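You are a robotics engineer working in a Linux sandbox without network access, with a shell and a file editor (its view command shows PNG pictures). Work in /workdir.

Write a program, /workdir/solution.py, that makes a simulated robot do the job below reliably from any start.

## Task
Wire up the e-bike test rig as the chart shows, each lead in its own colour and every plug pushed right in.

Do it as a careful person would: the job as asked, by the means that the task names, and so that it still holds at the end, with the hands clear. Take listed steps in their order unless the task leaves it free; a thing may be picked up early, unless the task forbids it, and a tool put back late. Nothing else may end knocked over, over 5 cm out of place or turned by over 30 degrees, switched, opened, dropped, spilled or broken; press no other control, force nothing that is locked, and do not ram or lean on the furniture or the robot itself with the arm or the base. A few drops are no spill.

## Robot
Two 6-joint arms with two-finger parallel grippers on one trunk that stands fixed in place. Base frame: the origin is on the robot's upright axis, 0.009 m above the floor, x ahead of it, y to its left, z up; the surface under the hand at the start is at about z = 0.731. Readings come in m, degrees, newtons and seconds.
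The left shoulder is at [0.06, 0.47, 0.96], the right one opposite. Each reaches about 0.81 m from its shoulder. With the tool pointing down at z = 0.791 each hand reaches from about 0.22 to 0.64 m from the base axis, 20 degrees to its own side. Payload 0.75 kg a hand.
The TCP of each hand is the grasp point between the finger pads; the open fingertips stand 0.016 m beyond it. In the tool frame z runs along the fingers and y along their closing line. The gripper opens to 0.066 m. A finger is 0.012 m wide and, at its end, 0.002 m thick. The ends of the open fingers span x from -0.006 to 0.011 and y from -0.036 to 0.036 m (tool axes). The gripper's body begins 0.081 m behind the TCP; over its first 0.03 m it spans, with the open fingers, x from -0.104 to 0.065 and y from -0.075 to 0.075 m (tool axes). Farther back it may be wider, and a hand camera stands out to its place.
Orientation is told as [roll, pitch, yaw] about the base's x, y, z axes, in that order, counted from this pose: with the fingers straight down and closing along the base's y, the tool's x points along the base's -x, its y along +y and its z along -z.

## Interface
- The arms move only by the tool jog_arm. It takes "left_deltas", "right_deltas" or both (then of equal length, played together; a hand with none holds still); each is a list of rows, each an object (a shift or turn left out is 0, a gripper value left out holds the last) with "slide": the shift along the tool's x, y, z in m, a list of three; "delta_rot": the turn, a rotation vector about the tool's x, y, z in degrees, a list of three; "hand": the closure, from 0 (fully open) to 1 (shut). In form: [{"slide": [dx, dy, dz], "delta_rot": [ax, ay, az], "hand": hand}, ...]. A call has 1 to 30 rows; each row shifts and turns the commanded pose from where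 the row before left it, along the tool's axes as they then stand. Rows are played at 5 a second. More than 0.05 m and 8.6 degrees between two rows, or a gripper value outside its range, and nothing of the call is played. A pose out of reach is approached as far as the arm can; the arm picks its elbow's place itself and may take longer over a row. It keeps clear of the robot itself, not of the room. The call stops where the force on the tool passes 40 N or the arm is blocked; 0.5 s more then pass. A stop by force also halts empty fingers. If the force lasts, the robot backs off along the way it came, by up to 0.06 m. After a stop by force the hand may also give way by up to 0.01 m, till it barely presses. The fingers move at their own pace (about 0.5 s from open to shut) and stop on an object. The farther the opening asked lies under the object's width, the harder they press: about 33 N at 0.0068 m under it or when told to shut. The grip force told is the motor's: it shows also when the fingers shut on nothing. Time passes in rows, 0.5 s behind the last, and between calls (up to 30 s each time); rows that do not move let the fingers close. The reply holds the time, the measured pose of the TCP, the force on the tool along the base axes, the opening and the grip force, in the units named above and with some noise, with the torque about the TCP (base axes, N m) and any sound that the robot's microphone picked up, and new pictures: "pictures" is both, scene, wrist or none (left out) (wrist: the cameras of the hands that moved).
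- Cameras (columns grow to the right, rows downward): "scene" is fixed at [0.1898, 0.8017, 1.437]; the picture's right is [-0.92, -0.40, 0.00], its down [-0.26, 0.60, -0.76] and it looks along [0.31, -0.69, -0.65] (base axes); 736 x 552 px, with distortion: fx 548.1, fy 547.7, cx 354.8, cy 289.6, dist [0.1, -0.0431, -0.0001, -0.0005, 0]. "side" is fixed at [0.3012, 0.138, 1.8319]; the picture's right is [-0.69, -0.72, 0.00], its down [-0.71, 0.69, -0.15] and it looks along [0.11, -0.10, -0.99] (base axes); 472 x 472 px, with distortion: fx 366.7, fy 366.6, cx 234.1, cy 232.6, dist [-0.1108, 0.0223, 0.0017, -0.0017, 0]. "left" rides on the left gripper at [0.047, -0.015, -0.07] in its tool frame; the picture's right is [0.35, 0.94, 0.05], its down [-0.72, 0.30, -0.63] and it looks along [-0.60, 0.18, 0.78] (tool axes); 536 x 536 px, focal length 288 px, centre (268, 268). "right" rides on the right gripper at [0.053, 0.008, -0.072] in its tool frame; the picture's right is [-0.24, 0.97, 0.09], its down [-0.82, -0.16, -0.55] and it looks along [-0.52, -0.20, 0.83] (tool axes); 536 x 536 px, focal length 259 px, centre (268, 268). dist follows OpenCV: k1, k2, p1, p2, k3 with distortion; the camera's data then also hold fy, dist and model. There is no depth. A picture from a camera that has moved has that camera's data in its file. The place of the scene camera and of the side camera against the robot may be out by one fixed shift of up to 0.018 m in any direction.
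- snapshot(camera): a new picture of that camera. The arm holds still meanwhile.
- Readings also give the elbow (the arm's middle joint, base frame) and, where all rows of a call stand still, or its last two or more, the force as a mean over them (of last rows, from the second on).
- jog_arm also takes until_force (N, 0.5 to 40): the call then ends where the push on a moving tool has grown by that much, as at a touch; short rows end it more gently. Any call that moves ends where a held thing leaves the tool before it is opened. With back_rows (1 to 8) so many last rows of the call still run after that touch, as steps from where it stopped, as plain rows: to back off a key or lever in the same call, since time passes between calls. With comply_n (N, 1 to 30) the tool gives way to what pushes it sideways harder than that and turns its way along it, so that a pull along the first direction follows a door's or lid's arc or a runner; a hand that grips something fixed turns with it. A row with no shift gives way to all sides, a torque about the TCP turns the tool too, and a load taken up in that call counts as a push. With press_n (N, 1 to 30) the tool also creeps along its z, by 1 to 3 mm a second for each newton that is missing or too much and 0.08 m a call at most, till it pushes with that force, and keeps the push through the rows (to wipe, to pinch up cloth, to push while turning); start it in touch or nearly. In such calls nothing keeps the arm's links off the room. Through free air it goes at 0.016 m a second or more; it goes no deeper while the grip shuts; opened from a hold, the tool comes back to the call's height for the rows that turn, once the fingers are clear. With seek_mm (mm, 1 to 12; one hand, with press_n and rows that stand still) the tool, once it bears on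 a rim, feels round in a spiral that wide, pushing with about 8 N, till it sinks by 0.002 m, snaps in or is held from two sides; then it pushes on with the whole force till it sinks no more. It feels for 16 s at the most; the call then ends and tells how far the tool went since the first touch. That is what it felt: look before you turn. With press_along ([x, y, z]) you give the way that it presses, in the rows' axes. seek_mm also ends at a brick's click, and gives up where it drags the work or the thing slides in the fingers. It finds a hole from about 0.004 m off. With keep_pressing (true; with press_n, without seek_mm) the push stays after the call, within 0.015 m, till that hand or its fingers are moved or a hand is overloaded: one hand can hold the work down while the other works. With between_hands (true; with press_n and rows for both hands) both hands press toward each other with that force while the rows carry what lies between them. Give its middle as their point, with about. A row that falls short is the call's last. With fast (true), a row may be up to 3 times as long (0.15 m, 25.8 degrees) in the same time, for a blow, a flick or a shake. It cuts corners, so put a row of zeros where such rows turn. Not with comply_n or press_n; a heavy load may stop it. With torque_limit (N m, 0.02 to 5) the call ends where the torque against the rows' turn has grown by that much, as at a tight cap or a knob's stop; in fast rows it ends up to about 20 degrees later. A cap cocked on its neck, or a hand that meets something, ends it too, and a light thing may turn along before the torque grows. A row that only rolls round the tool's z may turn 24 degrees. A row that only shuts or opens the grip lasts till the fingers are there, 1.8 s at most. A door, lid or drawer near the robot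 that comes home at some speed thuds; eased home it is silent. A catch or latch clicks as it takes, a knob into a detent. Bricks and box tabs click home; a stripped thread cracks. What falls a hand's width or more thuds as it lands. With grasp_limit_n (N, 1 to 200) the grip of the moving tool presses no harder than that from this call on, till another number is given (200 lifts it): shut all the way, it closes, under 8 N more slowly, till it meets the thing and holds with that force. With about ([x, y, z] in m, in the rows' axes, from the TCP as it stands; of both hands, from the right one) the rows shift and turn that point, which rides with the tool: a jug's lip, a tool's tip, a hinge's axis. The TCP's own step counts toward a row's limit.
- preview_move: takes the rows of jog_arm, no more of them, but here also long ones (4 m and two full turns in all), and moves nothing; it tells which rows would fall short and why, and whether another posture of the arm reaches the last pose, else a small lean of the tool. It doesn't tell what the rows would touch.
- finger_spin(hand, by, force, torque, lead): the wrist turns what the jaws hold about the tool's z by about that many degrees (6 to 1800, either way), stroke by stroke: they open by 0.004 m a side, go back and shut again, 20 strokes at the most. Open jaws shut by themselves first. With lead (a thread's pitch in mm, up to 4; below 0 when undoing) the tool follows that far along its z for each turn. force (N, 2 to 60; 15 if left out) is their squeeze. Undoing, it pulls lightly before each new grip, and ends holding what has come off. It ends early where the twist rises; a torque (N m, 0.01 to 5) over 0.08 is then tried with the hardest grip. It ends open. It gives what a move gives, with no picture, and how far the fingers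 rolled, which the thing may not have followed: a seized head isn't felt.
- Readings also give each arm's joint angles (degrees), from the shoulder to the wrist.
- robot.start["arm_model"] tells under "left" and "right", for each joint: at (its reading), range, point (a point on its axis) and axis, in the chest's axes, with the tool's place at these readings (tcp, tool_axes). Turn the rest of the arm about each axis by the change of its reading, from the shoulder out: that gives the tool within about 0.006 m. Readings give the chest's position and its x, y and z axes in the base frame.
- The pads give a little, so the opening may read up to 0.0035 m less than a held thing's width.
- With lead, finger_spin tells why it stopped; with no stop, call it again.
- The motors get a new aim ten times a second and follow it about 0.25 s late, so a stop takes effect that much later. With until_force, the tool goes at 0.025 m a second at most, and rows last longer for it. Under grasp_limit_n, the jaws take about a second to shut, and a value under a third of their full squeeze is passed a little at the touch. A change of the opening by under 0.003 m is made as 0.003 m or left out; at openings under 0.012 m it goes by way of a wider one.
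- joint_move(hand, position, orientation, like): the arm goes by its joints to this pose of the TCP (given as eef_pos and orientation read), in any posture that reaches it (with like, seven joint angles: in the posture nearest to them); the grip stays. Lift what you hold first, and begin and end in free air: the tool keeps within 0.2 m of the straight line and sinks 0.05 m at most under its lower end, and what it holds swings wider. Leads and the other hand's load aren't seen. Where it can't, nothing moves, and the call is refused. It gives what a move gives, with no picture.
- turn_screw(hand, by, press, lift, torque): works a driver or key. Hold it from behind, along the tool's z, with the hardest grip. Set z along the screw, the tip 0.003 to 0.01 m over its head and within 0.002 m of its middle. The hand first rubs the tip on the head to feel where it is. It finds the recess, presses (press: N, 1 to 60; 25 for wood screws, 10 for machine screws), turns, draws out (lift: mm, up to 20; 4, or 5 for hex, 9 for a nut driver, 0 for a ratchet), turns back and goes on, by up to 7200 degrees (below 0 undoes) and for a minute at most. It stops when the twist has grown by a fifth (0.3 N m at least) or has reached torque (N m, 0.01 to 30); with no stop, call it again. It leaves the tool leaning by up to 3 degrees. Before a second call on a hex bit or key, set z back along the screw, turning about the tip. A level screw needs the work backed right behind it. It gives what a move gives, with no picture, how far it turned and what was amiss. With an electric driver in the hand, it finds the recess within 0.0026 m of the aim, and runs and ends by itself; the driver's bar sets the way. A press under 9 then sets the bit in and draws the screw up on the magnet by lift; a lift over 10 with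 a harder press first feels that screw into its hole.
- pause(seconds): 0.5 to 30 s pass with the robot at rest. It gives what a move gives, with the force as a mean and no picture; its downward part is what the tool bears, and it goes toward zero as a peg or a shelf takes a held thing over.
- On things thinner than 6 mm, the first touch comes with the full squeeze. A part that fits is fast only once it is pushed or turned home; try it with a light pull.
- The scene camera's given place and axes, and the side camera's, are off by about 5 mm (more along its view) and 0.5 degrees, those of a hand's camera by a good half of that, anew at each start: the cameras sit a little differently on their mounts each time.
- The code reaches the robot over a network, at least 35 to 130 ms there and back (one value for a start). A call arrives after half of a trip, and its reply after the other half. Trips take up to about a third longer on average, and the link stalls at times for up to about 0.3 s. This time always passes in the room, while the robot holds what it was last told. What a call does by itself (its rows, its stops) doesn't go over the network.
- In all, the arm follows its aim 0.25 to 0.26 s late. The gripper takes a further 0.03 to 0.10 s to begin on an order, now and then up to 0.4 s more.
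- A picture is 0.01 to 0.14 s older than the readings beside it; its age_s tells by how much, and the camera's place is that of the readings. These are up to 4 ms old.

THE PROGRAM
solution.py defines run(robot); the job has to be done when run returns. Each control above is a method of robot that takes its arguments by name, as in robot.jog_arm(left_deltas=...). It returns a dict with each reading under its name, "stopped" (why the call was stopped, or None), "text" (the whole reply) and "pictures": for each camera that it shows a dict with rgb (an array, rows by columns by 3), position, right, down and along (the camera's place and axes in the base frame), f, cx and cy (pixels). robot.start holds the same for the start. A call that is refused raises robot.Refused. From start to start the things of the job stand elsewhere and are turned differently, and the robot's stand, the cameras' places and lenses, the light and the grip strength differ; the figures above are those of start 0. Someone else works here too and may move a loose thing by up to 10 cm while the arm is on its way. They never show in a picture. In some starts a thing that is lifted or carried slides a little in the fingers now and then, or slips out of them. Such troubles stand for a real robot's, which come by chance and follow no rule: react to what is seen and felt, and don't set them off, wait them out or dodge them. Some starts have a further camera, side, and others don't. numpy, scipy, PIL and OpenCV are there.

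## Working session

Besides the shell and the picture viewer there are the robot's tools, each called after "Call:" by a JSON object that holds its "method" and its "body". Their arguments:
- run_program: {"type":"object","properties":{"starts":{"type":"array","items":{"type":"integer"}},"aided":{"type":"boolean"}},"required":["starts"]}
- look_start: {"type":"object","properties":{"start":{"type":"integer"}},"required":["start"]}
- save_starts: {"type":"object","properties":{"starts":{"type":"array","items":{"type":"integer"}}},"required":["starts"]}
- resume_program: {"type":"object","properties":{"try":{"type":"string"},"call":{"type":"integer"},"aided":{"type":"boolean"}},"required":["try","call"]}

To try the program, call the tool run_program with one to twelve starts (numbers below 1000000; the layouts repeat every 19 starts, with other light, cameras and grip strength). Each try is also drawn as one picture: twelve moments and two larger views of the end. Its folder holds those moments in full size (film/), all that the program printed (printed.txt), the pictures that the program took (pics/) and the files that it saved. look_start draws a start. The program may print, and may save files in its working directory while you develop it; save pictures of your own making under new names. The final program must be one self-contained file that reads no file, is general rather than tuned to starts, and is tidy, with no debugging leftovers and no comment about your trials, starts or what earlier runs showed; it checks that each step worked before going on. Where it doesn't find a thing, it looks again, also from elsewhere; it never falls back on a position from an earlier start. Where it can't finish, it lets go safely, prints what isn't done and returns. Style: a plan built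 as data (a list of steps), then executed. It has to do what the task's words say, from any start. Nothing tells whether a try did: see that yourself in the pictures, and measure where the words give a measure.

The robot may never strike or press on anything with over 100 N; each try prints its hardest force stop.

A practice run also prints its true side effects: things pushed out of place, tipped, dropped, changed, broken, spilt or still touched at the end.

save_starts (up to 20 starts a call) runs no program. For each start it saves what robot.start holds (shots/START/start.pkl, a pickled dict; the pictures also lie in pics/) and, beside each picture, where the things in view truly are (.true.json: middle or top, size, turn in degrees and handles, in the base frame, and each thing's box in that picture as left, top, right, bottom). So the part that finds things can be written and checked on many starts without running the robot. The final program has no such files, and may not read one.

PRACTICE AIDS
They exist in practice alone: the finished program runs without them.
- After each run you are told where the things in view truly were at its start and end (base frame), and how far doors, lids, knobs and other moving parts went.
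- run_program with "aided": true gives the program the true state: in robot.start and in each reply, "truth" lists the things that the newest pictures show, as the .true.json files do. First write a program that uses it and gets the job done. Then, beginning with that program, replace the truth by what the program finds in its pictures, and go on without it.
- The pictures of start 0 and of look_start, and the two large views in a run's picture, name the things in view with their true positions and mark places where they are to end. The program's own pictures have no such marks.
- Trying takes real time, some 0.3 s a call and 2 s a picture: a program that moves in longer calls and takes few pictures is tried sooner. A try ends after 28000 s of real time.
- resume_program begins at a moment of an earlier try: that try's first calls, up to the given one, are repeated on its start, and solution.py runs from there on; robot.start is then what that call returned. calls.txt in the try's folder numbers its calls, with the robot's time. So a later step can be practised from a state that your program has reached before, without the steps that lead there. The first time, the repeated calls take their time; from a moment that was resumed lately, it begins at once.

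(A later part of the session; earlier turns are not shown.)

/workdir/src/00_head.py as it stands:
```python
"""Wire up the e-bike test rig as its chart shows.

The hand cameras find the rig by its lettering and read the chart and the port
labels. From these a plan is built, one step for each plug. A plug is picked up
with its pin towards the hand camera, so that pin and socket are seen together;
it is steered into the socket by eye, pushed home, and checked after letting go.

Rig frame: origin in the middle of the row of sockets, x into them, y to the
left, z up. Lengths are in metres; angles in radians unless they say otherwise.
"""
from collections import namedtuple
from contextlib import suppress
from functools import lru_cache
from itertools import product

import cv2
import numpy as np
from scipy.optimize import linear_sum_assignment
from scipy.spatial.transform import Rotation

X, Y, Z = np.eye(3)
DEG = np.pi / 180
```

```bash
cd /workdir && wc -l src/* && cat mk.sh && cat tmp/dev_head.py tmp/dev_tail.py tmp/full.py | head -80
```

```text
   22 src/00_head.py
  104 src/10_geom.py
  138 src/20_print.py
   81 src/30_rig.py
   60 src/35_chart.py
  274 src/40_plugs.py
  290 src/50_arm.py
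  276 src/60_cell.py
  153 src/70_pick.py
  170 src/80_insert.py
  121 src/85_park.py
  185 src/90_plan.py
 1874 total
#!/bin/bash
# usage: mk.sh extra files...
cd /workdir; cat src/00_head.py tmp/dev_head.py $(ls src/[1-9]*.py) "$@" tmp/dev_tail.py > solution.py; python3 -c "import solution"

import pickle as _pickle, time as _time
MMDEG = np.array([1e3, 1e3, 1e3, 57.3, 57.3, 57.3])
_LOG = []
_TRACE = [None]
_T0 = _time.time()
def trace(*a):
    def f(x):
        if isinstance(x, np.ndarray): return '[' + ' '.join(f'{v:.2f}' for v in x.ravel()) + ']'
        if isinstance(x, float): return f'{x:.3f}'
        return str(x)
    print(f'#{len(_LOG)}', *map(f, a), file=_TRACE[0], flush=True)
def _strip(r):
    return {k: ({c: {a: b for a, b in p.items() if a != 'rgb'} | {'png': cv2.imencode('.png', p['rgb'], [cv2.IMWRITE_PNG_COMPRESSION, 1])[1]} for c, p in v.items()} if k == 'pictures' else v) for k, v in r.items()}
_KEEP = {}
def keep(name, value):
    _KEEP[name, len(_LOG)] = value
class _Rec:
    def __init__(s, robot):
        s._r = robot; s.start = robot.start; s.Refused = robot.Refused
    def __getattr__(s, n):
        def call(**k):
            r = getattr(s._r, n)(**k)
            _LOG.append((n, k, _strip(r), _time.time() - _T0))
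            ex = [l for l in r['text'].split('\n') if not l.startswith(('time', 'left_', 'right_', 'chest', 'left joints', 'right joints', 'taken', 'stops so far'))]
            if ex: trace('!!', r.get('time'), *ex)
            return r
        return call
def save_state(cell, **more):
    d = {a.side: dict(rig=(a.rig.p, a.rig.R), seat=(a.seat.p, a.seat.R), command=(a.command.p, a.command.R), zeros=a.zeros, sag=a.sag, spread=a.spread, way=a.way, astray=a.astray, slack=dict(a.slack.__dict__), palette=dict(a.palette.__dict__)) for a in cell.arms}
    keep('state', _pickle.dumps((d, (dict(cell.filled), dict(cell.hints)), {k: tuple(v) if isinstance(v, tuple) else v for k, v in more.items()})))
def load_state(robot, blob):
    d, filled, more = _pickle.loads(blob)
    robot.start = dict(robot.start); robot.start['pictures'] = {s: dict(position=[0, 0, 0], right=X, down=Y, along=Z) for s in ('left', 'right')}
    cell = Cell(robot); cell.filled, cell.hints = filled
    for a in cell.arms:
        for k, v in d[a.side].items():
            if k in ('slack', 'palette'): getattr(a, k).__dict__.update(v)
            else: setattr(a, k, Pose(*v) if isinstance(v, tuple) else v)
    cell.marks = controller_marks() + socket_marks() + [m for n, y in zip(PORT_NAMES, BLOCK_Y) for m in label_marks(n, y, 2)]
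    return cell, more

_run = run
def run(robot):
    _TRACE[0] = open('trace.txt', 'w')
    try:
        _run(_Rec(robot))
    finally:
        _pickle.dump((_strip(robot.start), _LOG, _KEEP), open('log.pkl', 'wb'))
        print('real', round(_time.time() - _T0), 'cpu', round(_time.process_time()), 'pics', sum(len(x[2].get('pictures') or {}) for x in _LOG))

_co=carry_out
def carry_out(cell,step,*a):
    save_state(cell);return _co(cell,step,*a)
```

```bash
cd /workdir && cat src/00_head.py src/50_arm.py src/60_cell.py
```

```text
"""Wire up the e-bike test rig as its chart shows.

The hand cameras find the rig by its lettering and read the chart and the port
labels. From these a plan is built, one step for each plug. A plug is picked up
with its pin towards the hand camera, so that pin and socket are seen together;
it is steered into the socket by eye, pushed home, and checked after letting go.

Rig frame: origin in the middle of the row of sockets, x into them, y to the
left, z up. Lengths are in metres; angles in radians unless they say otherwise.
"""
from collections import namedtuple
from contextlib import suppress
from functools import lru_cache
from itertools import product

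import cv2
import numpy as np
from scipy.optimize import linear_sum_assignment
from scipy.spatial.transform import Rotation

X, Y, Z = np.eye(3)
DEG = np.pi / 180


# ---------------------------------------------------------------------- arms

FINGERS_DOWN = np.diag([-1.0, 1.0, -1.0])
FULL_OPENING = 0.066
FINGERTIP = 0.016
JOINT_STIFFNESS = np.array([45, 265, 235, 80, 170, 50])  # N m per radian
JOINT_LEVERAGE = np.array([1, 2.5, 1, 1, 1, 1])  # a degree to spare is worth most at the shoulder


class Choice(namedtuple("Choice", "cost q what", defaults=(np.inf, None, None))):
    """A way to do something: how bad it is, the joint angles that it begins with, and what it is."""

    def plus(self, cost):
        return self._replace(cost=self.cost + cost)


def cheapest(choices):
    return min(choices, key=lambda choice: choice.cost, default=Choice())


def about(axis, angle):
    c, s = np.cos(angle), np.sin(angle)
    if axis is Z:
        return np.array([[c, -s, 0], [s, c, 0], [0, 0, 1]])
    if axis is Y:
        return np.array([[c, 0, s], [0, 1, 0], [-s, 0, c]])
    return np.array([[1, 0, 0], [0, c, -s], [0, s, c]])


def attitude(heading, tilt=0.0, roll=0.0):
    """The hand with its camera side towards heading, fingertips tilted that way, then rolled."""
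    return about(Z, heading) @ about(X, roll) @ about(Y, -tilt) @ np.diag([1.0, -1.0, -1.0])


def flipped(q):
    """The same pose with the wrist turned over and bent the other way."""
    return wrap(q * (1, 1, 1, 1, -1, 1) + np.pi * np.array([0, 0, 0, 1, 0, 1]))


def winding(q0, q1):
    """About how far the hand turns round the vertical from one posture to another."""
    return (q1 - q0) @ (1, 0, 0, -1, 0, -1)


class Linkage:
    """The arm's ideal geometry in the base frame: a turret, two links and a spherical wrist."""

    def __init__(self, start, side):
        model = start["arm_model"][side]
        chest = frame(start["chest position"], start["chest axes"])
        self.shoulder, elbow, wrist = chest(model["point"])[[1, 3, 5]]
        self.upper, self.fore, self.hand = np.linalg.norm(
            np.diff([self.shoulder, elbow, wrist, chest(model["tcp"])], axis=0), axis=1)
        self.crank = np.arctan2(0.06, 0.3)
        sense = np.sign(model["axis"][0][2])
        self.sense = np.array([sense, 1, 1, sense, 1, sense])
        self.low, self.high = np.delete(model["range"], 2, axis=0).T * DEG

    def angles(self, reading):
        return np.delete(reading, 2) * self.sense * DEG

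    def forward(self, q):
        """The tool's pose and the twist that each joint gives it."""
        turret = about(Z, q[0])
        elbow = self.shoulder + turret @ about(Y, q[1] + self.crank)[:, 2] * self.upper
        forearm = turret @ about(Y, q[1] + q[2]) @ about(Z, q[3])
        wrist = elbow + forearm[:, 2] * self.fore
        R = forearm @ about(Y, q[4]) @ about(Z, q[5])
        tool = Pose(wrist + R[:, 2] * self.hand, R)
        axes = np.array([Z, turret[:, 1], turret[:, 1], forearm[:, 2], forearm[:, 1], R[:, 2]])
        levers = tool.p - np.array([self.shoulder, self.shoulder, elbow, wrist, wrist, wrist])
        return tool, np.vstack([np.cross(axes, levers).T, axes.T])

    def inverse(self, pose, near=None):
        """Joint angles for the pose, continuing from near, or else with the wrist bent down."""
        x, y, z = pose.p - pose.R[:, 2] * self.hand - self.shoulder
        cosine = (x * x + y * y + z * z - self.upper ** 2 - self.fore ** 2) / (2 * self.upper * self.fore)
        bend = np.arccos(np.clip(cosine, -1, 1))
        lean = np.arctan2(np.hypot(x, y), z) - np.arctan2(self.fore * np.sin(bend),
                                                          self.upper + self.fore * np.cos(bend))
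        heading = np.arctan2(y, x)
        M = (about(Z, heading) @ about(Y, lean + bend)).T @ pose.R
        q = np.array([heading, lean - self.crank, bend + self.crank, np.arctan2(M[1, 2], M[0, 2]),
                      np.arccos(np.clip(M[2, 2], -1, 1)), np.arctan2(M[2, 1], -M[2, 0])])
        if near is None:
            return q
        return near + min(wrap(q - near), wrap(flipped(q) - near), key=np.linalg.norm)

    def loads(self, q):
        """The torque of the arm's weight about each joint, roughly, less its usual value."""
        tool, J = self.forward(q)
        hand = J[2] - np.cross(J[3:].T, tool.R[:, 2])[:, 2] * (self.hand - 0.09)
        upper, fore = np.sin(q[1] + self.crank), np.sin(q[1] + q[2])
        return np.array([0, 3.8 * upper + 1.3 * fore - 7, 1.3 * fore - 3.5, 0, 0, 0]) - 7.5 * hand

    def room(self, q):
        """How far the joints are from their limits, and the elbow from being nearly straight."""
        spare = np.minimum(q - self.low, self.high - q) * JOINT_LEVERAGE
        return min(spare.min(), q[2] - self.crank - 14 * DEG)

    def strain(self, q):
        """How awkward the posture is; infinite if it is out of reach."""
        room = self.room(q)
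        if room < 5 * DEG:
            return np.inf
        return (max(0.35 - room, 0) / 0.12) ** 2 + (max(0.35 - abs(q[4]), 0) / 0.08) ** 2

    def route(self, q0, q1, arch=0.0):
        """Postures that take the TCP straight or in an arch to the second, the wrist turning evenly.

        Where the wrist goes from one bend to the other, it does not turn while it is nearly straight.
        """
        first, last = self.forward(q0)[0].p, self.forward(q1)[0].p
        parts = np.linspace(0, 1, 2 + int(max(np.linalg.norm(last - first) / 0.02, np.abs(q1 - q0).max() / 0.07)))
        knots, wrists = (0, 1), np.array([q0, q1])[:, 3:]
        if q0[4] * q1[4] < 0:
            middle, bend = wrists.mean(axis=0) * (1, 0, 1), np.sign(q0[4]) * 14 * DEG * Y
            knots, wrists = (0, 0.46, 0.54, 1), np.array([q0[3:], middle + bend, middle - bend, q1[3:]])
        path = [q0]
        for t in parts[1:-1]:
            q = np.r_[path[-1][:3], [np.interp(t, knots, angles) for angles in wrists.T]]
            for _ in range(4):
                tool, J = self.forward(q)
                miss = first + t * (last - first) + arch * np.sin(np.pi * t) * Z - tool.p
                q[:3] += np.linalg.solve(J[:3, :3].T @ J[:3, :3] + 1e-4 * np.eye(3), J[:3, :3].T @ miss)
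                q[2] = max(q[2], self.crank + 16 * DEG)
            path.append(q)
        return np.array(path + [q1])


class Slack:
    """Learns how far each joint's command must lead it, by its load and direction of travel."""

    def __init__(self):
        self.state = np.zeros((6, 6))
        self.state[:, 2] = np.array([0.17, 0.75, 0.45, 0.1, 0.22, 0.05]) * DEG
        self.size = np.array([0.15, 0.5, 0.4, 0.5, 0.25, 0.2]) * DEG
        self.spread = np.array([np.diag((np.array([1, 1, 0.7, 0.3, 0.2, 0.2]) * size) ** 2)
                                for size in self.size])

    @staticmethod
    def features(loads, way):
        return np.stack([np.ones(6), loads, way, way * loads, way > 0, way < 0], axis=1)

    def lead(self, loads, way):
        return (self.features(loads, way) * self.state).sum(1)

    def learn(self, loads, way, lead, noise, distance):
        for j, feature in enumerate(self.features(loads, way)):
            drift = (self.size[j] * (0.05 + min(distance, 0.25))) ** 2
            self.spread[j] += np.diag([0, 0, 0, 0, drift, drift])
            surprise = lead[j] - feature @ self.state[j]
            gain = self.spread[j] @ feature
            gain /= max(feature @ gain + noise[j] ** 2, (surprise / 2.5) ** 2)
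            self.state[j] += gain * surprise
            self.spread[j] -= np.outer(gain, feature @ self.spread[j])


class Arm:
    """One arm: its readings, its command, and where its hand truly is in the rig frame.

    The truth differs from the readings by errors that are estimated from pictures of the rig:
    the base's place (4), the joints' zeros (6), their sag (6) and the camera's seat (6).
    """

    def __init__(self, start, side):
        self.side, self.sign = side, 1 if side == "left" else -1
        self.linkage, self.slack, self.palette = Linkage(start, side), Slack(), Palette()
        self.read(start)
        self.command, self.way = self.reading, np.zeros(6)
        self.astray = True  # the command is not known exactly
        self.held = self.taken = None  # the plug in the fingers: in the tool frame, and as it lay
        self.seat = self.reading.inv() @ camera_pose(start["pictures"][side])
        self.rig = Pose()
        self.zeros, self.sag = np.zeros(6), np.zeros(6)
        self.spread = np.diag(np.r_[0.03, 0.03, 0.025, 0.12, 1e-4, 0.015, 0.02, [0.04] * 3,
                                    1e-4, 0.001, 0.002, 0.01, 0.01, 1e-4, [0.004] * 3, [0.006] * 3] ** 2)

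    def read(self, reply):
        angles = reply[self.side + "_orientation"]
        self.reading = Pose(reply[self.side + "_eef_pos"],
                            Rotation.from_euler("xyz", angles, degrees=True).as_matrix() @ FINGERS_DOWN)
        self.q = self.linkage.inverse(self.reading, self.linkage.angles(reply[self.side + "_joint angles"]))
        self.width = reply[self.side + "_width"]
        self.force = np.array(reply[self.side + "_contact_force"])

    def error(self, q):
        return self.zeros + self.sag * self.linkage.loads(q)

    def tool_at(self, q):
        return self.rig.inv() @ self.linkage.forward(q + self.error(q))[0]

    @property
    def tool(self):
        return self.tool_at(self.q)

    def joints_for(self, tool, near=None):
        q = self.linkage.inverse(self.rig @ tool, near)
        return q - self.error(q)

    def postures(self, *tools):
        """For either wrist posture that reaches all these nearby poses: its strain and last joint angles."""
        usual = self.linkage.inverse(self.rig @ tools[0])
        for near in (usual, flipped(usual)):
            if self.linkage.room(near) > 0:
                joints = [self.joints_for(tool, near) for tool in tools]
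                strain = max(map(self.linkage.strain, joints)) + 0.7 * (near is not usual)
                if strain < np.inf:
                    yield Choice(strain, joints[-1])

    def give(self, point, force):
        """By how much the command must be ahead for this point of the tool to press with this force."""
        tool, J = self.linkage.forward(self.q)
        force = self.rig.R @ force
        return J @ (J.T @ np.r_[force, np.cross(tool.R @ point, force)] / JOINT_STIFFNESS)

    def calibrate(self, view, marks, guess=None, learn=True):
        """Place the view by the rig's marks and learn from it. Returns how many marks agree."""
        tool, J = self.linkage.forward(self.q + self.error(self.q))
        camera = tool @ self.seat
        J[:3] -= skew(camera.p - tool.p) @ J[3:]
        by_rig = -np.c_[np.eye(6, 3), np.r_[np.cross(Z, camera.p - self.rig.p), Z]]
        H = np.kron(np.eye(2), self.rig.R.T) @ np.c_[by_rig, J, J * self.linkage.loads(self.q),
                                                     np.kron(np.eye(2), tool.R)]
        prior = self.rig.inv() @ camera
        spread = H @ self.spread @ H.T + np.diag([0.001] * 3 + [0.005] * 3) ** 2 * (1 if learn else 16)
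        nearest = min(np.linalg.norm(mark.middle - prior.p) for mark in marks)
        doubt = np.sqrt(np.diag(spread)[:3].max() + np.diag(spread)[3:].max() * nearest ** 2)
        reach = max(min(4 * doubt, 0.036) * view.f / nearest, 10)
        view.pose = guess or prior
        agree, information = register(view, marks, prior, spread, (reach, 6, 2))
        surprise = view.pose.minus(prior)
        trace("cal", self.side, agree, surprise * MMDEG, float(surprise @ np.linalg.solve(spread, surprise)))
        if agree < 3 or surprise @ np.linalg.solve(spread, surprise) > 8 * agree:
            view.pose = prior
            return 0
        if learn and agree >= 5:
            gain = self.spread @ H.T @ np.linalg.inv(spread)
            change = gain @ surprise
            self.spread -= gain @ (spread - np.linalg.inv(information + np.linalg.inv(spread))) @ gain.T
            self.rig = self.rig.plus(np.r_[change[:3], 0, 0, change[3]])
            self.zeros += change[4:10]
            self.sag += change[10:16]
            self.seat = self.seat.plus(change[16:])
        return agree

    def at_ease(self):
        """The command under which the arm stays where it is and presses on nothing."""
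        return self.linkage.forward(self.q + self.slack.lead(self.linkage.loads(self.q), np.zeros(6)))[0]

    def commands(self, path):
        """Commanded poses that take the joints along the path in spite of their friction."""
        poses = []
        for before, q in zip(path, path[1:]):
            self.way = np.where(np.abs(q - before) > 0.02 * DEG, np.sign(q - before), self.way)
            poses.append(self.linkage.forward(q + self.slack.lead(self.linkage.loads(q), self.way))[0])
        return poses

    def rows(self, poses, pace, least=1e-9):
        """Rows through the commanded poses, each at most pace times as long as an ordinary one.

        The way to each pose counts as at least so many ordinary rows.
        """
        poses = [self.command] + poses
        twists = np.array([b.minus(a) for a, b in zip(poses, poses[1:])])
        lengths = np.maximum(np.linalg.norm(twists[:, :3], axis=1) / 0.049,
                             np.linalg.norm(twists[:, 3:], axis=1) / (8.4 * DEG)).clip(least)
        along = np.r_[0, np.cumsum(lengths)]
        rows = []
        for s in np.linspace(0, along[-1], int(np.ceil(along[-1] / pace)) + 1)[1:]:
            i = min(np.searchsorted(along, s), len(twists)) - 1
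            pose = poses[i].plus(twists[i] * (s - along[i]) / lengths[i])
            step = self.command.inv() @ pose
            rows.append({"slide": step.p.tolist(), "delta_rot": (rotvec(step.R) / DEG).tolist()})
            self.command = pose
        return rows

    def learn_slack(self, path):
        """Compare readings and command after a free move, for the joints that ran steadily to its end."""
        lead = self.linkage.inverse(self.command, self.q) - self.q
        turned = np.cumsum(np.diff(path, axis=0)[::-1] * self.way < 0, axis=0) > 0
        run = np.abs(np.diff(path, axis=0)[::-1] * ~turned).sum(axis=0)
        steady = run > np.where(turned[-1], 3 * DEG, 0.15 * DEG)
        noise = 0.1 * self.slack.size + 0.05 * DEG * np.array([0, 0, 0, 1, 0, 1]) / max(np.sin(self.q[4]), 0.05)
        self.slack.learn(self.linkage.loads(self.q), self.way, lead, np.where(steady, noise, np.inf),
                         np.abs(path[-1] - path[0])[:3].max())
        keep("slack" + self.side, (self.q.copy(), lead, self.way * steady))
        trace("slack", self.side, "lead", lead / DEG, "way", "".join("-0+"[int(w) + 1] for w in self.way * steady), "miss", self.linkage.forward(self.q)[0].minus(self.linkage.forward(path[-1])[0]) * MMDEG)


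# -------------------------------------------------------- moving and looking

STILL = {"slide": [0, 0, 0]}
CARRY_Z = 0.032
TRUNK_FRONT = 0.205  # in the base frame


class Setback(Exception):
    """Something did not work this time."""


def closure(opening):
    return float(np.clip(1 - opening / FULL_OPENING, 0, 1))


@lru_cache(64)
def hand_points(opening):
    """Points on the hand in tool axes: the fingers' edges, then the gripper's body and camera."""
    fingers = [(0.001 + edge * (0.007 + 0.25 * back), side * (opening / 2 + outer * (0.002 + 0.41 * back)),
                FINGERTIP - back)
               for back in np.linspace(0, 0.097, 13) for edge in (-1, 1) for side in (-1, 1) for outer in (0, 1)]
    body = list(product(np.linspace(-0.104, 0.065, 9), (-0.03, -0.01, 0.01, 0.03), (-0.081, -0.125)))
    camera = list(product((0.035, 0.075), (-0.035, 0.035), (-0.07, -0.1)))
    return np.array(fingers), np.array(body + camera)


def clearance(arm, tool, opening, filled=()):
    """How far the hand is from the rig, from plugs in these sockets and, with its body, from table and trunk."""
    fingers, body = (tool(points) for points in hand_points(opening))
    x, y, z = np.vstack([fingers, body]).T
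    gaps = [np.maximum(front - x, z - top) for front, top in RIG_STEPS]
    gaps += [np.max([-0.045 - x, np.abs(y - socket) - 0.008, z - 0.008], axis=0) for socket in filled]
    return min(np.min(gaps), body[:, 2].min() - TABLE_Z - 0.012, arm.rig(body)[:, 0].min() - TRUNK_FRONT)


def straight_path(arm, poses):
    """Postures along straight lines through the poses."""
    path = [arm.q]
    for pose in poses:
        q = arm.joints_for(pose, path[-1])
        if arm.linkage.room(q) < 0:
            raise Setback(f"the {arm.side} arm cannot reach there")
        path.extend(arm.linkage.route(path[-1], q)[1:])


class Cell:
    """The robot at the rig. Poses are those of the hand's TCP in the rig frame."""

    def __init__(self, robot):
        self.robot = robot
        self.arms = [Arm(robot.start, side) for side in ("left", "right")]
        self.marks = []
        self.filled = {}  # for the y of each socket that holds a plug, its colour
        self.leads = np.full(GRID.shape[:2], -1)  # the lead colour last seen at each point of the table
        self.hints = {}  # for each colour, the y at which to look first for its plugs
        self.picks = []  # the step and the posture of every pick so far
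        self.troubles = {}  # for each step of the plan, its last setback

    def anchors(self, colour):
        """Where the lead's cord leaves those of its plugs that are in sockets, as seen from above."""
        return [np.array([-0.045, y, LYING_Z]) for y in self.filled if self.filled[y] == colour]

    def note(self, reply):
        for arm in self.arms:
            arm.read(reply)
        return reply

    def resync(self, arm):
        """Make the arm's command known again, by ordering it outright to where it stands."""
        pose = arm.at_ease()
        angles = Rotation.from_matrix(pose.R @ FINGERS_DOWN).as_euler("xyz", degrees=True)
        with suppress(self.robot.Refused):
            self.note(self.robot.joint_move(hand=arm.side, position=pose.p.tolist(), orientation=angles.tolist(),
                                            like=np.insert(arm.q * arm.linkage.sense / DEG, 2, 0).tolist()))
            arm.command, arm.astray = pose, False

    def play(self, arm, rows, look=False, **options):
        """Play the arm's rows. Returns the last reply."""
        for first in range(0, len(rows), 30):
            options[arm.side + "_deltas"] = rows[first:first + 30]
            options["pictures"] = "wrist" if look and first + 30 >= len(rows) else "none"
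            reply = self.note(self.robot.jog_arm(**options))
            if reply["stopped"] or "out of reach" in reply["text"]:
                arm.command, arm.astray = arm.reading, True
                raise Setback(f"a move was cut short ({reply['stopped'] or 'out of reach'})")
        return reply

    def follow(self, arm, path, pace=1.0, opening=None, look=False):
        """Take the arm through the postures in free air; with look, return the view from the last."""
        swings = np.abs(np.diff(path, axis=0)).max(axis=1) / (11 * DEG) + 1e-9
        rows = arm.rows(arm.commands(path), pace, swings) + [STILL] * (2 if look else 1)
        if opening is not None:
            rows[0]["hand"] = closure(opening)
        reply = self.play(arm, rows, look, fast=pace > 1)
        if np.abs(arm.q - path[-1]).max() > 45 * DEG:
            raise Setback(f"the {arm.side} wrist did not follow")
        arm.learn_slack(path)
        return self.view(arm, reply) if look else None

    def move(self, arm, *poses, **manner):
        """Take the hand straight through poses that are close by."""
        return self.follow(arm, straight_path(arm, poses), **manner)

    def view(self, arm, reply, learn=True):
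        view = View(reply["pictures"][arm.side], arm.tool @ arm.seat, arm.seat, arm.palette)
        if self.marks:
            view.agree = arm.calibrate(view, self.marks, learn=learn)
            arm.palette.learn(view)
            view.rgb /= arm.palette.white
        keep(arm.side, (view.pose.p, view.pose.R)); keep("looks", (arm.seat.p, arm.seat.R, arm.palette.white, arm.palette.hues))
        return view

    def fly(self, arm, q, pace=2.0, tries=3, **manner):
        """Take the hand to a posture by a way that keeps clear of the table and the rig."""
        if arm.tool.p[2] < CARRY_Z - 0.005:
            self.move(arm, arm.tool.shifted((CARRY_Z + 0.012 - arm.tool.p[2]) * Z), pace=0.5)
        if arm.astray:
            self.resync(arm)
        path = max((arm.linkage.route(arm.q, q, arch) for arch in (0, 0.03, 0.07, 0.14)),
                   key=lambda path: min(0.015, *(clearance(arm, arm.tool_at(q), arm.width, self.filled)
                                                 for q in path)))
        try:
            return self.follow(arm, path, pace, **manner)
        except Setback:
            if tries > 1 and abs(arm.q[4]) < 8 * DEG:  # the wrist has stuck where it is straight
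                return self.fly(arm, q, 0.9 * pace, tries - 1, **manner)
            raise

    def rest(self, arm):
        """Let the hand wait high up in front of its own shoulder."""
        pose = Pose(arm.linkage.shoulder + (0.3, -0.04 * arm.sign, 0.02), FINGERS_DOWN)
        if np.linalg.norm(arm.reading.p - pose.p) > 0.05:
            self.fly(arm, arm.linkage.inverse(pose))

    def travel(self, arm, choice, **manner):
        """Fly to the chosen posture, with the other hand out of the way."""
        if choice.cost == np.inf:
            raise Setback(f"the {arm.side} arm cannot reach there")
        self.rest(self.arms[arm is self.arms[0]])
        return self.fly(arm, choice.q, **manner)

    def look_at(self, target, ray, distance, headings, arms=None, inward=12 * DEG):
        """Look at the target along about this ray, with the arm that does so most easily.

        The line of sight leans inward from the fingers' direction, towards their tips.
        """
        def choices(distance):
            sight = about(Y, -inward) @ Z
            for heading, tilt, roll in product(headings, range(-70, 51, 10), (-30, -15, 0, 15, 30)):
                R = attitude(heading * DEG, tilt * DEG, roll * DEG)
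                askew = np.arccos(min(R @ sight @ unit(np.array(ray)), 1)) / DEG
                for arm in (arms or self.arms) if askew < 40 else ():
                    pose = Pose(target - R @ (distance * sight + arm.seat.p), R)
                    q = arm.joints_for(pose)
                    if clearance(arm, pose, FULL_OPENING) > 0.035:
                        cost = 0.4 * arm.linkage.strain(q) + (askew / 12) ** 2 + 0.3 * np.abs(q - arm.q).max()
                        yield Choice(cost, q, arm)

        for stretch in (1, 1.3, 1.7):
            best = cheapest(choices(stretch * distance))
            if best.cost < np.inf:
                return self.travel(best.what, best, look=True, opening=FULL_OPENING)
        raise Setback("no hand can look there")


# -------------------------------------------------------------------- survey

def find_rig(cell):
    """Find the rig with one hand's camera, and give both arms that first idea of its place."""
    for y, tilt, arm in product((0.17, 0.31, 0.05, 0.45), (-42, -30), cell.arms):
        pose = Pose((0.36, y * arm.sign, 0.94), attitude(np.pi, tilt * DEG))
        view = cell.travel(arm, cheapest(arm.postures(pose)), look=True)
        rig, agree = spot_rig(view)
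        trace("spot", arm.side, agree)
        if agree >= 17:
            for each in cell.arms:
                each.rig = Pose(rig.p, about(Z, rotvec(rig.R)[2]))
            cell.marks = controller_marks() + socket_marks()
            arm.calibrate(view, cell.marks, guess=rig.inv() @ view.pose)
            return
    raise Setback("the rig was not found")


def read_labels(cell):
    """The names on the port blocks, from left to right."""
    fixed, legend = controller_marks() + socket_marks(), Legend(PORT_NAMES)
    cell.marks = fixed + [mark for name, y in product(PORT_NAMES, BLOCK_Y)
                          for mark in label_marks(name, y, len(name))]
    for y, distance in ((0.2, 0.3), (0.26, 0.24), (0.14, 0.34)):
        for side in (1, -1):
            with suppress(Setback):
                view = cell.look_at((0, y * side, 0.01), (1, 0, -1), distance, [180])
                if view.agree:
                    legend.add(label_scores(view))
        trace("labels", legend.reading(), np.sort(legend.scores)[:, -2:])
        if legend.reading():
            cell.marks = fixed + [mark for name, y in zip(legend.reading(), BLOCK_Y)
                                  for mark in label_marks(name, y, 2)]
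            return legend.reading()
    raise Setback("the port labels could not be read")


def read_chart(cell):
    """The chart's rows: controller number, lead colour and port name."""
    legends = Legend(NUMBERS), Legend(COLOURS), Legend(PORT_NAMES)
    for y, z in ((0, 0.04), (-0.1, -0.02), (0.1, -0.02), (-0.1, 0.1), (0.1, 0.1), (-0.25, 0.04), (0.25, 0.04)):
        with suppress(Setback):
            view = cell.look_at(CHART_MIDDLE + (0, y, z), (1, 0, -0.35), 0.48, [165, 180, 195])
            for legend, scores in zip(legends, chart_scores(view)):
                legend.add(scores)
                trace("chart", legend.reading(), np.sort(legend.scores)[:, -2:])
        if all(legend.reading() for legend in legends):
            return list(zip(*(legend.reading() for legend in legends)))
    raise Setback("the chart could not be read")


def tune(cell, arm):
    """Look at the rig with the hand turned several ways, to learn how its camera truly sits."""
    y = np.clip(arm.rig.inv()(arm.linkage.shoulder)[1] * arm.sign - 0.3, 0.22, 0.33) * arm.sign
    for distance, headings in ((0.3, [160, 180, 200]), (0.19, [-90, -60, 60, 90]), (0.19, [-20, 0, 20])):
        with suppress(Setback):
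            cell.look_at((0, y, 0.01), (0.5, 0, -1), distance, headings, [arm])


def loose_plugs(cell, view):
    """The plugs that lie loose in this view. Also notes where the leads run."""
    top, shown = top_view(view)
    names = np.where(shown, view.palette.names(top), -1)
    cell.leads = np.where(shown & past_fingers(view, GRID) | (names >= 0), names, cell.leads)
    plugs = [plug for plug in lying_plugs(view, names, top.max(axis=2))
             if all(apart(view.on_level(view.project(plug.middle), 0), plugged(colour, y).middle) > 0.018
                    for y, colour in cell.filled.items() if colour == plug.colour)]
    trace("loose", *[f"{p.colour}({p.middle[0]*1e3:.0f},{p.middle[1]*1e3:.0f},{p.middle[2]*1e3:.1f},{p.heading/DEG:.0f},{p.axis[2]/DEG:.0f},{p.share*100:.0f}%)" for p in plugs])
    keep("loose", [tuple(p) for p in plugs])
    return plugs


def look_at_table(cell, y, ray=-Z, distance=0.34):
    return loose_plugs(cell, cell.look_at((-0.135, y, TABLE_Z), ray, distance, (-20, 0, 20, 160, 180, 200),
                                          inward=22 * DEG))


def cord_ends(cell, colour):
    """Where the lead was last seen to end, away from its socket: a guess at a plug that cannot be made out."""
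    points = GRID[(cell.leads == COLOURS.index(colour)) & OPEN_TABLE]
    points = points[::1 + len(points) // 600]
    ends = []
    for point in points:
        near = points[apart(points, point) < 0.04]
        if len(near) > len(points) / 25 and all(apart(point, anchor) > 0.06 for anchor in cell.anchors(colour)):
            ends.append((point, point - near.mean(axis=0)))
    ends.sort(key=lambda end: np.linalg.norm(end[1]))
    return [Plug(colour, point - 0.005 * unit(outward), unit(outward)) for point, outward in ends[-1:]]


def find_plugs(cell, colour):
    """Look for the lead's loose plugs, first where they are likely to be, then from elsewhere."""
    hint = np.clip(cell.hints.get(colour, 0), -0.32, 0.32)
    places = sorted((hint, -0.3, -0.1, 0.1, 0.3), key=lambda y: abs(y - hint) + (0 < abs(y - hint) < 0.08))
    count, plugs = 2 - len(cell.anchors(colour)), []
    for ray, distance in ((0.1 * X - Z, 0.34), (0.45 * X - Z, 0.25)):
        for y in places:
            with suppress(Setback):
                seen = look_at_table(cell, y, ray, distance)
                plugs = distinct(plugs + [plug for plug in seen if plug.colour == colour])[:count]
            if sum(plug.share > 0.7 for plug in plugs) == count:
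                break
        if plugs:
            return plugs
    plugs = cord_ends(cell, colour)
    if not plugs:
        raise Setback(f"no loose {colour} plug was found")
    return plugs
```

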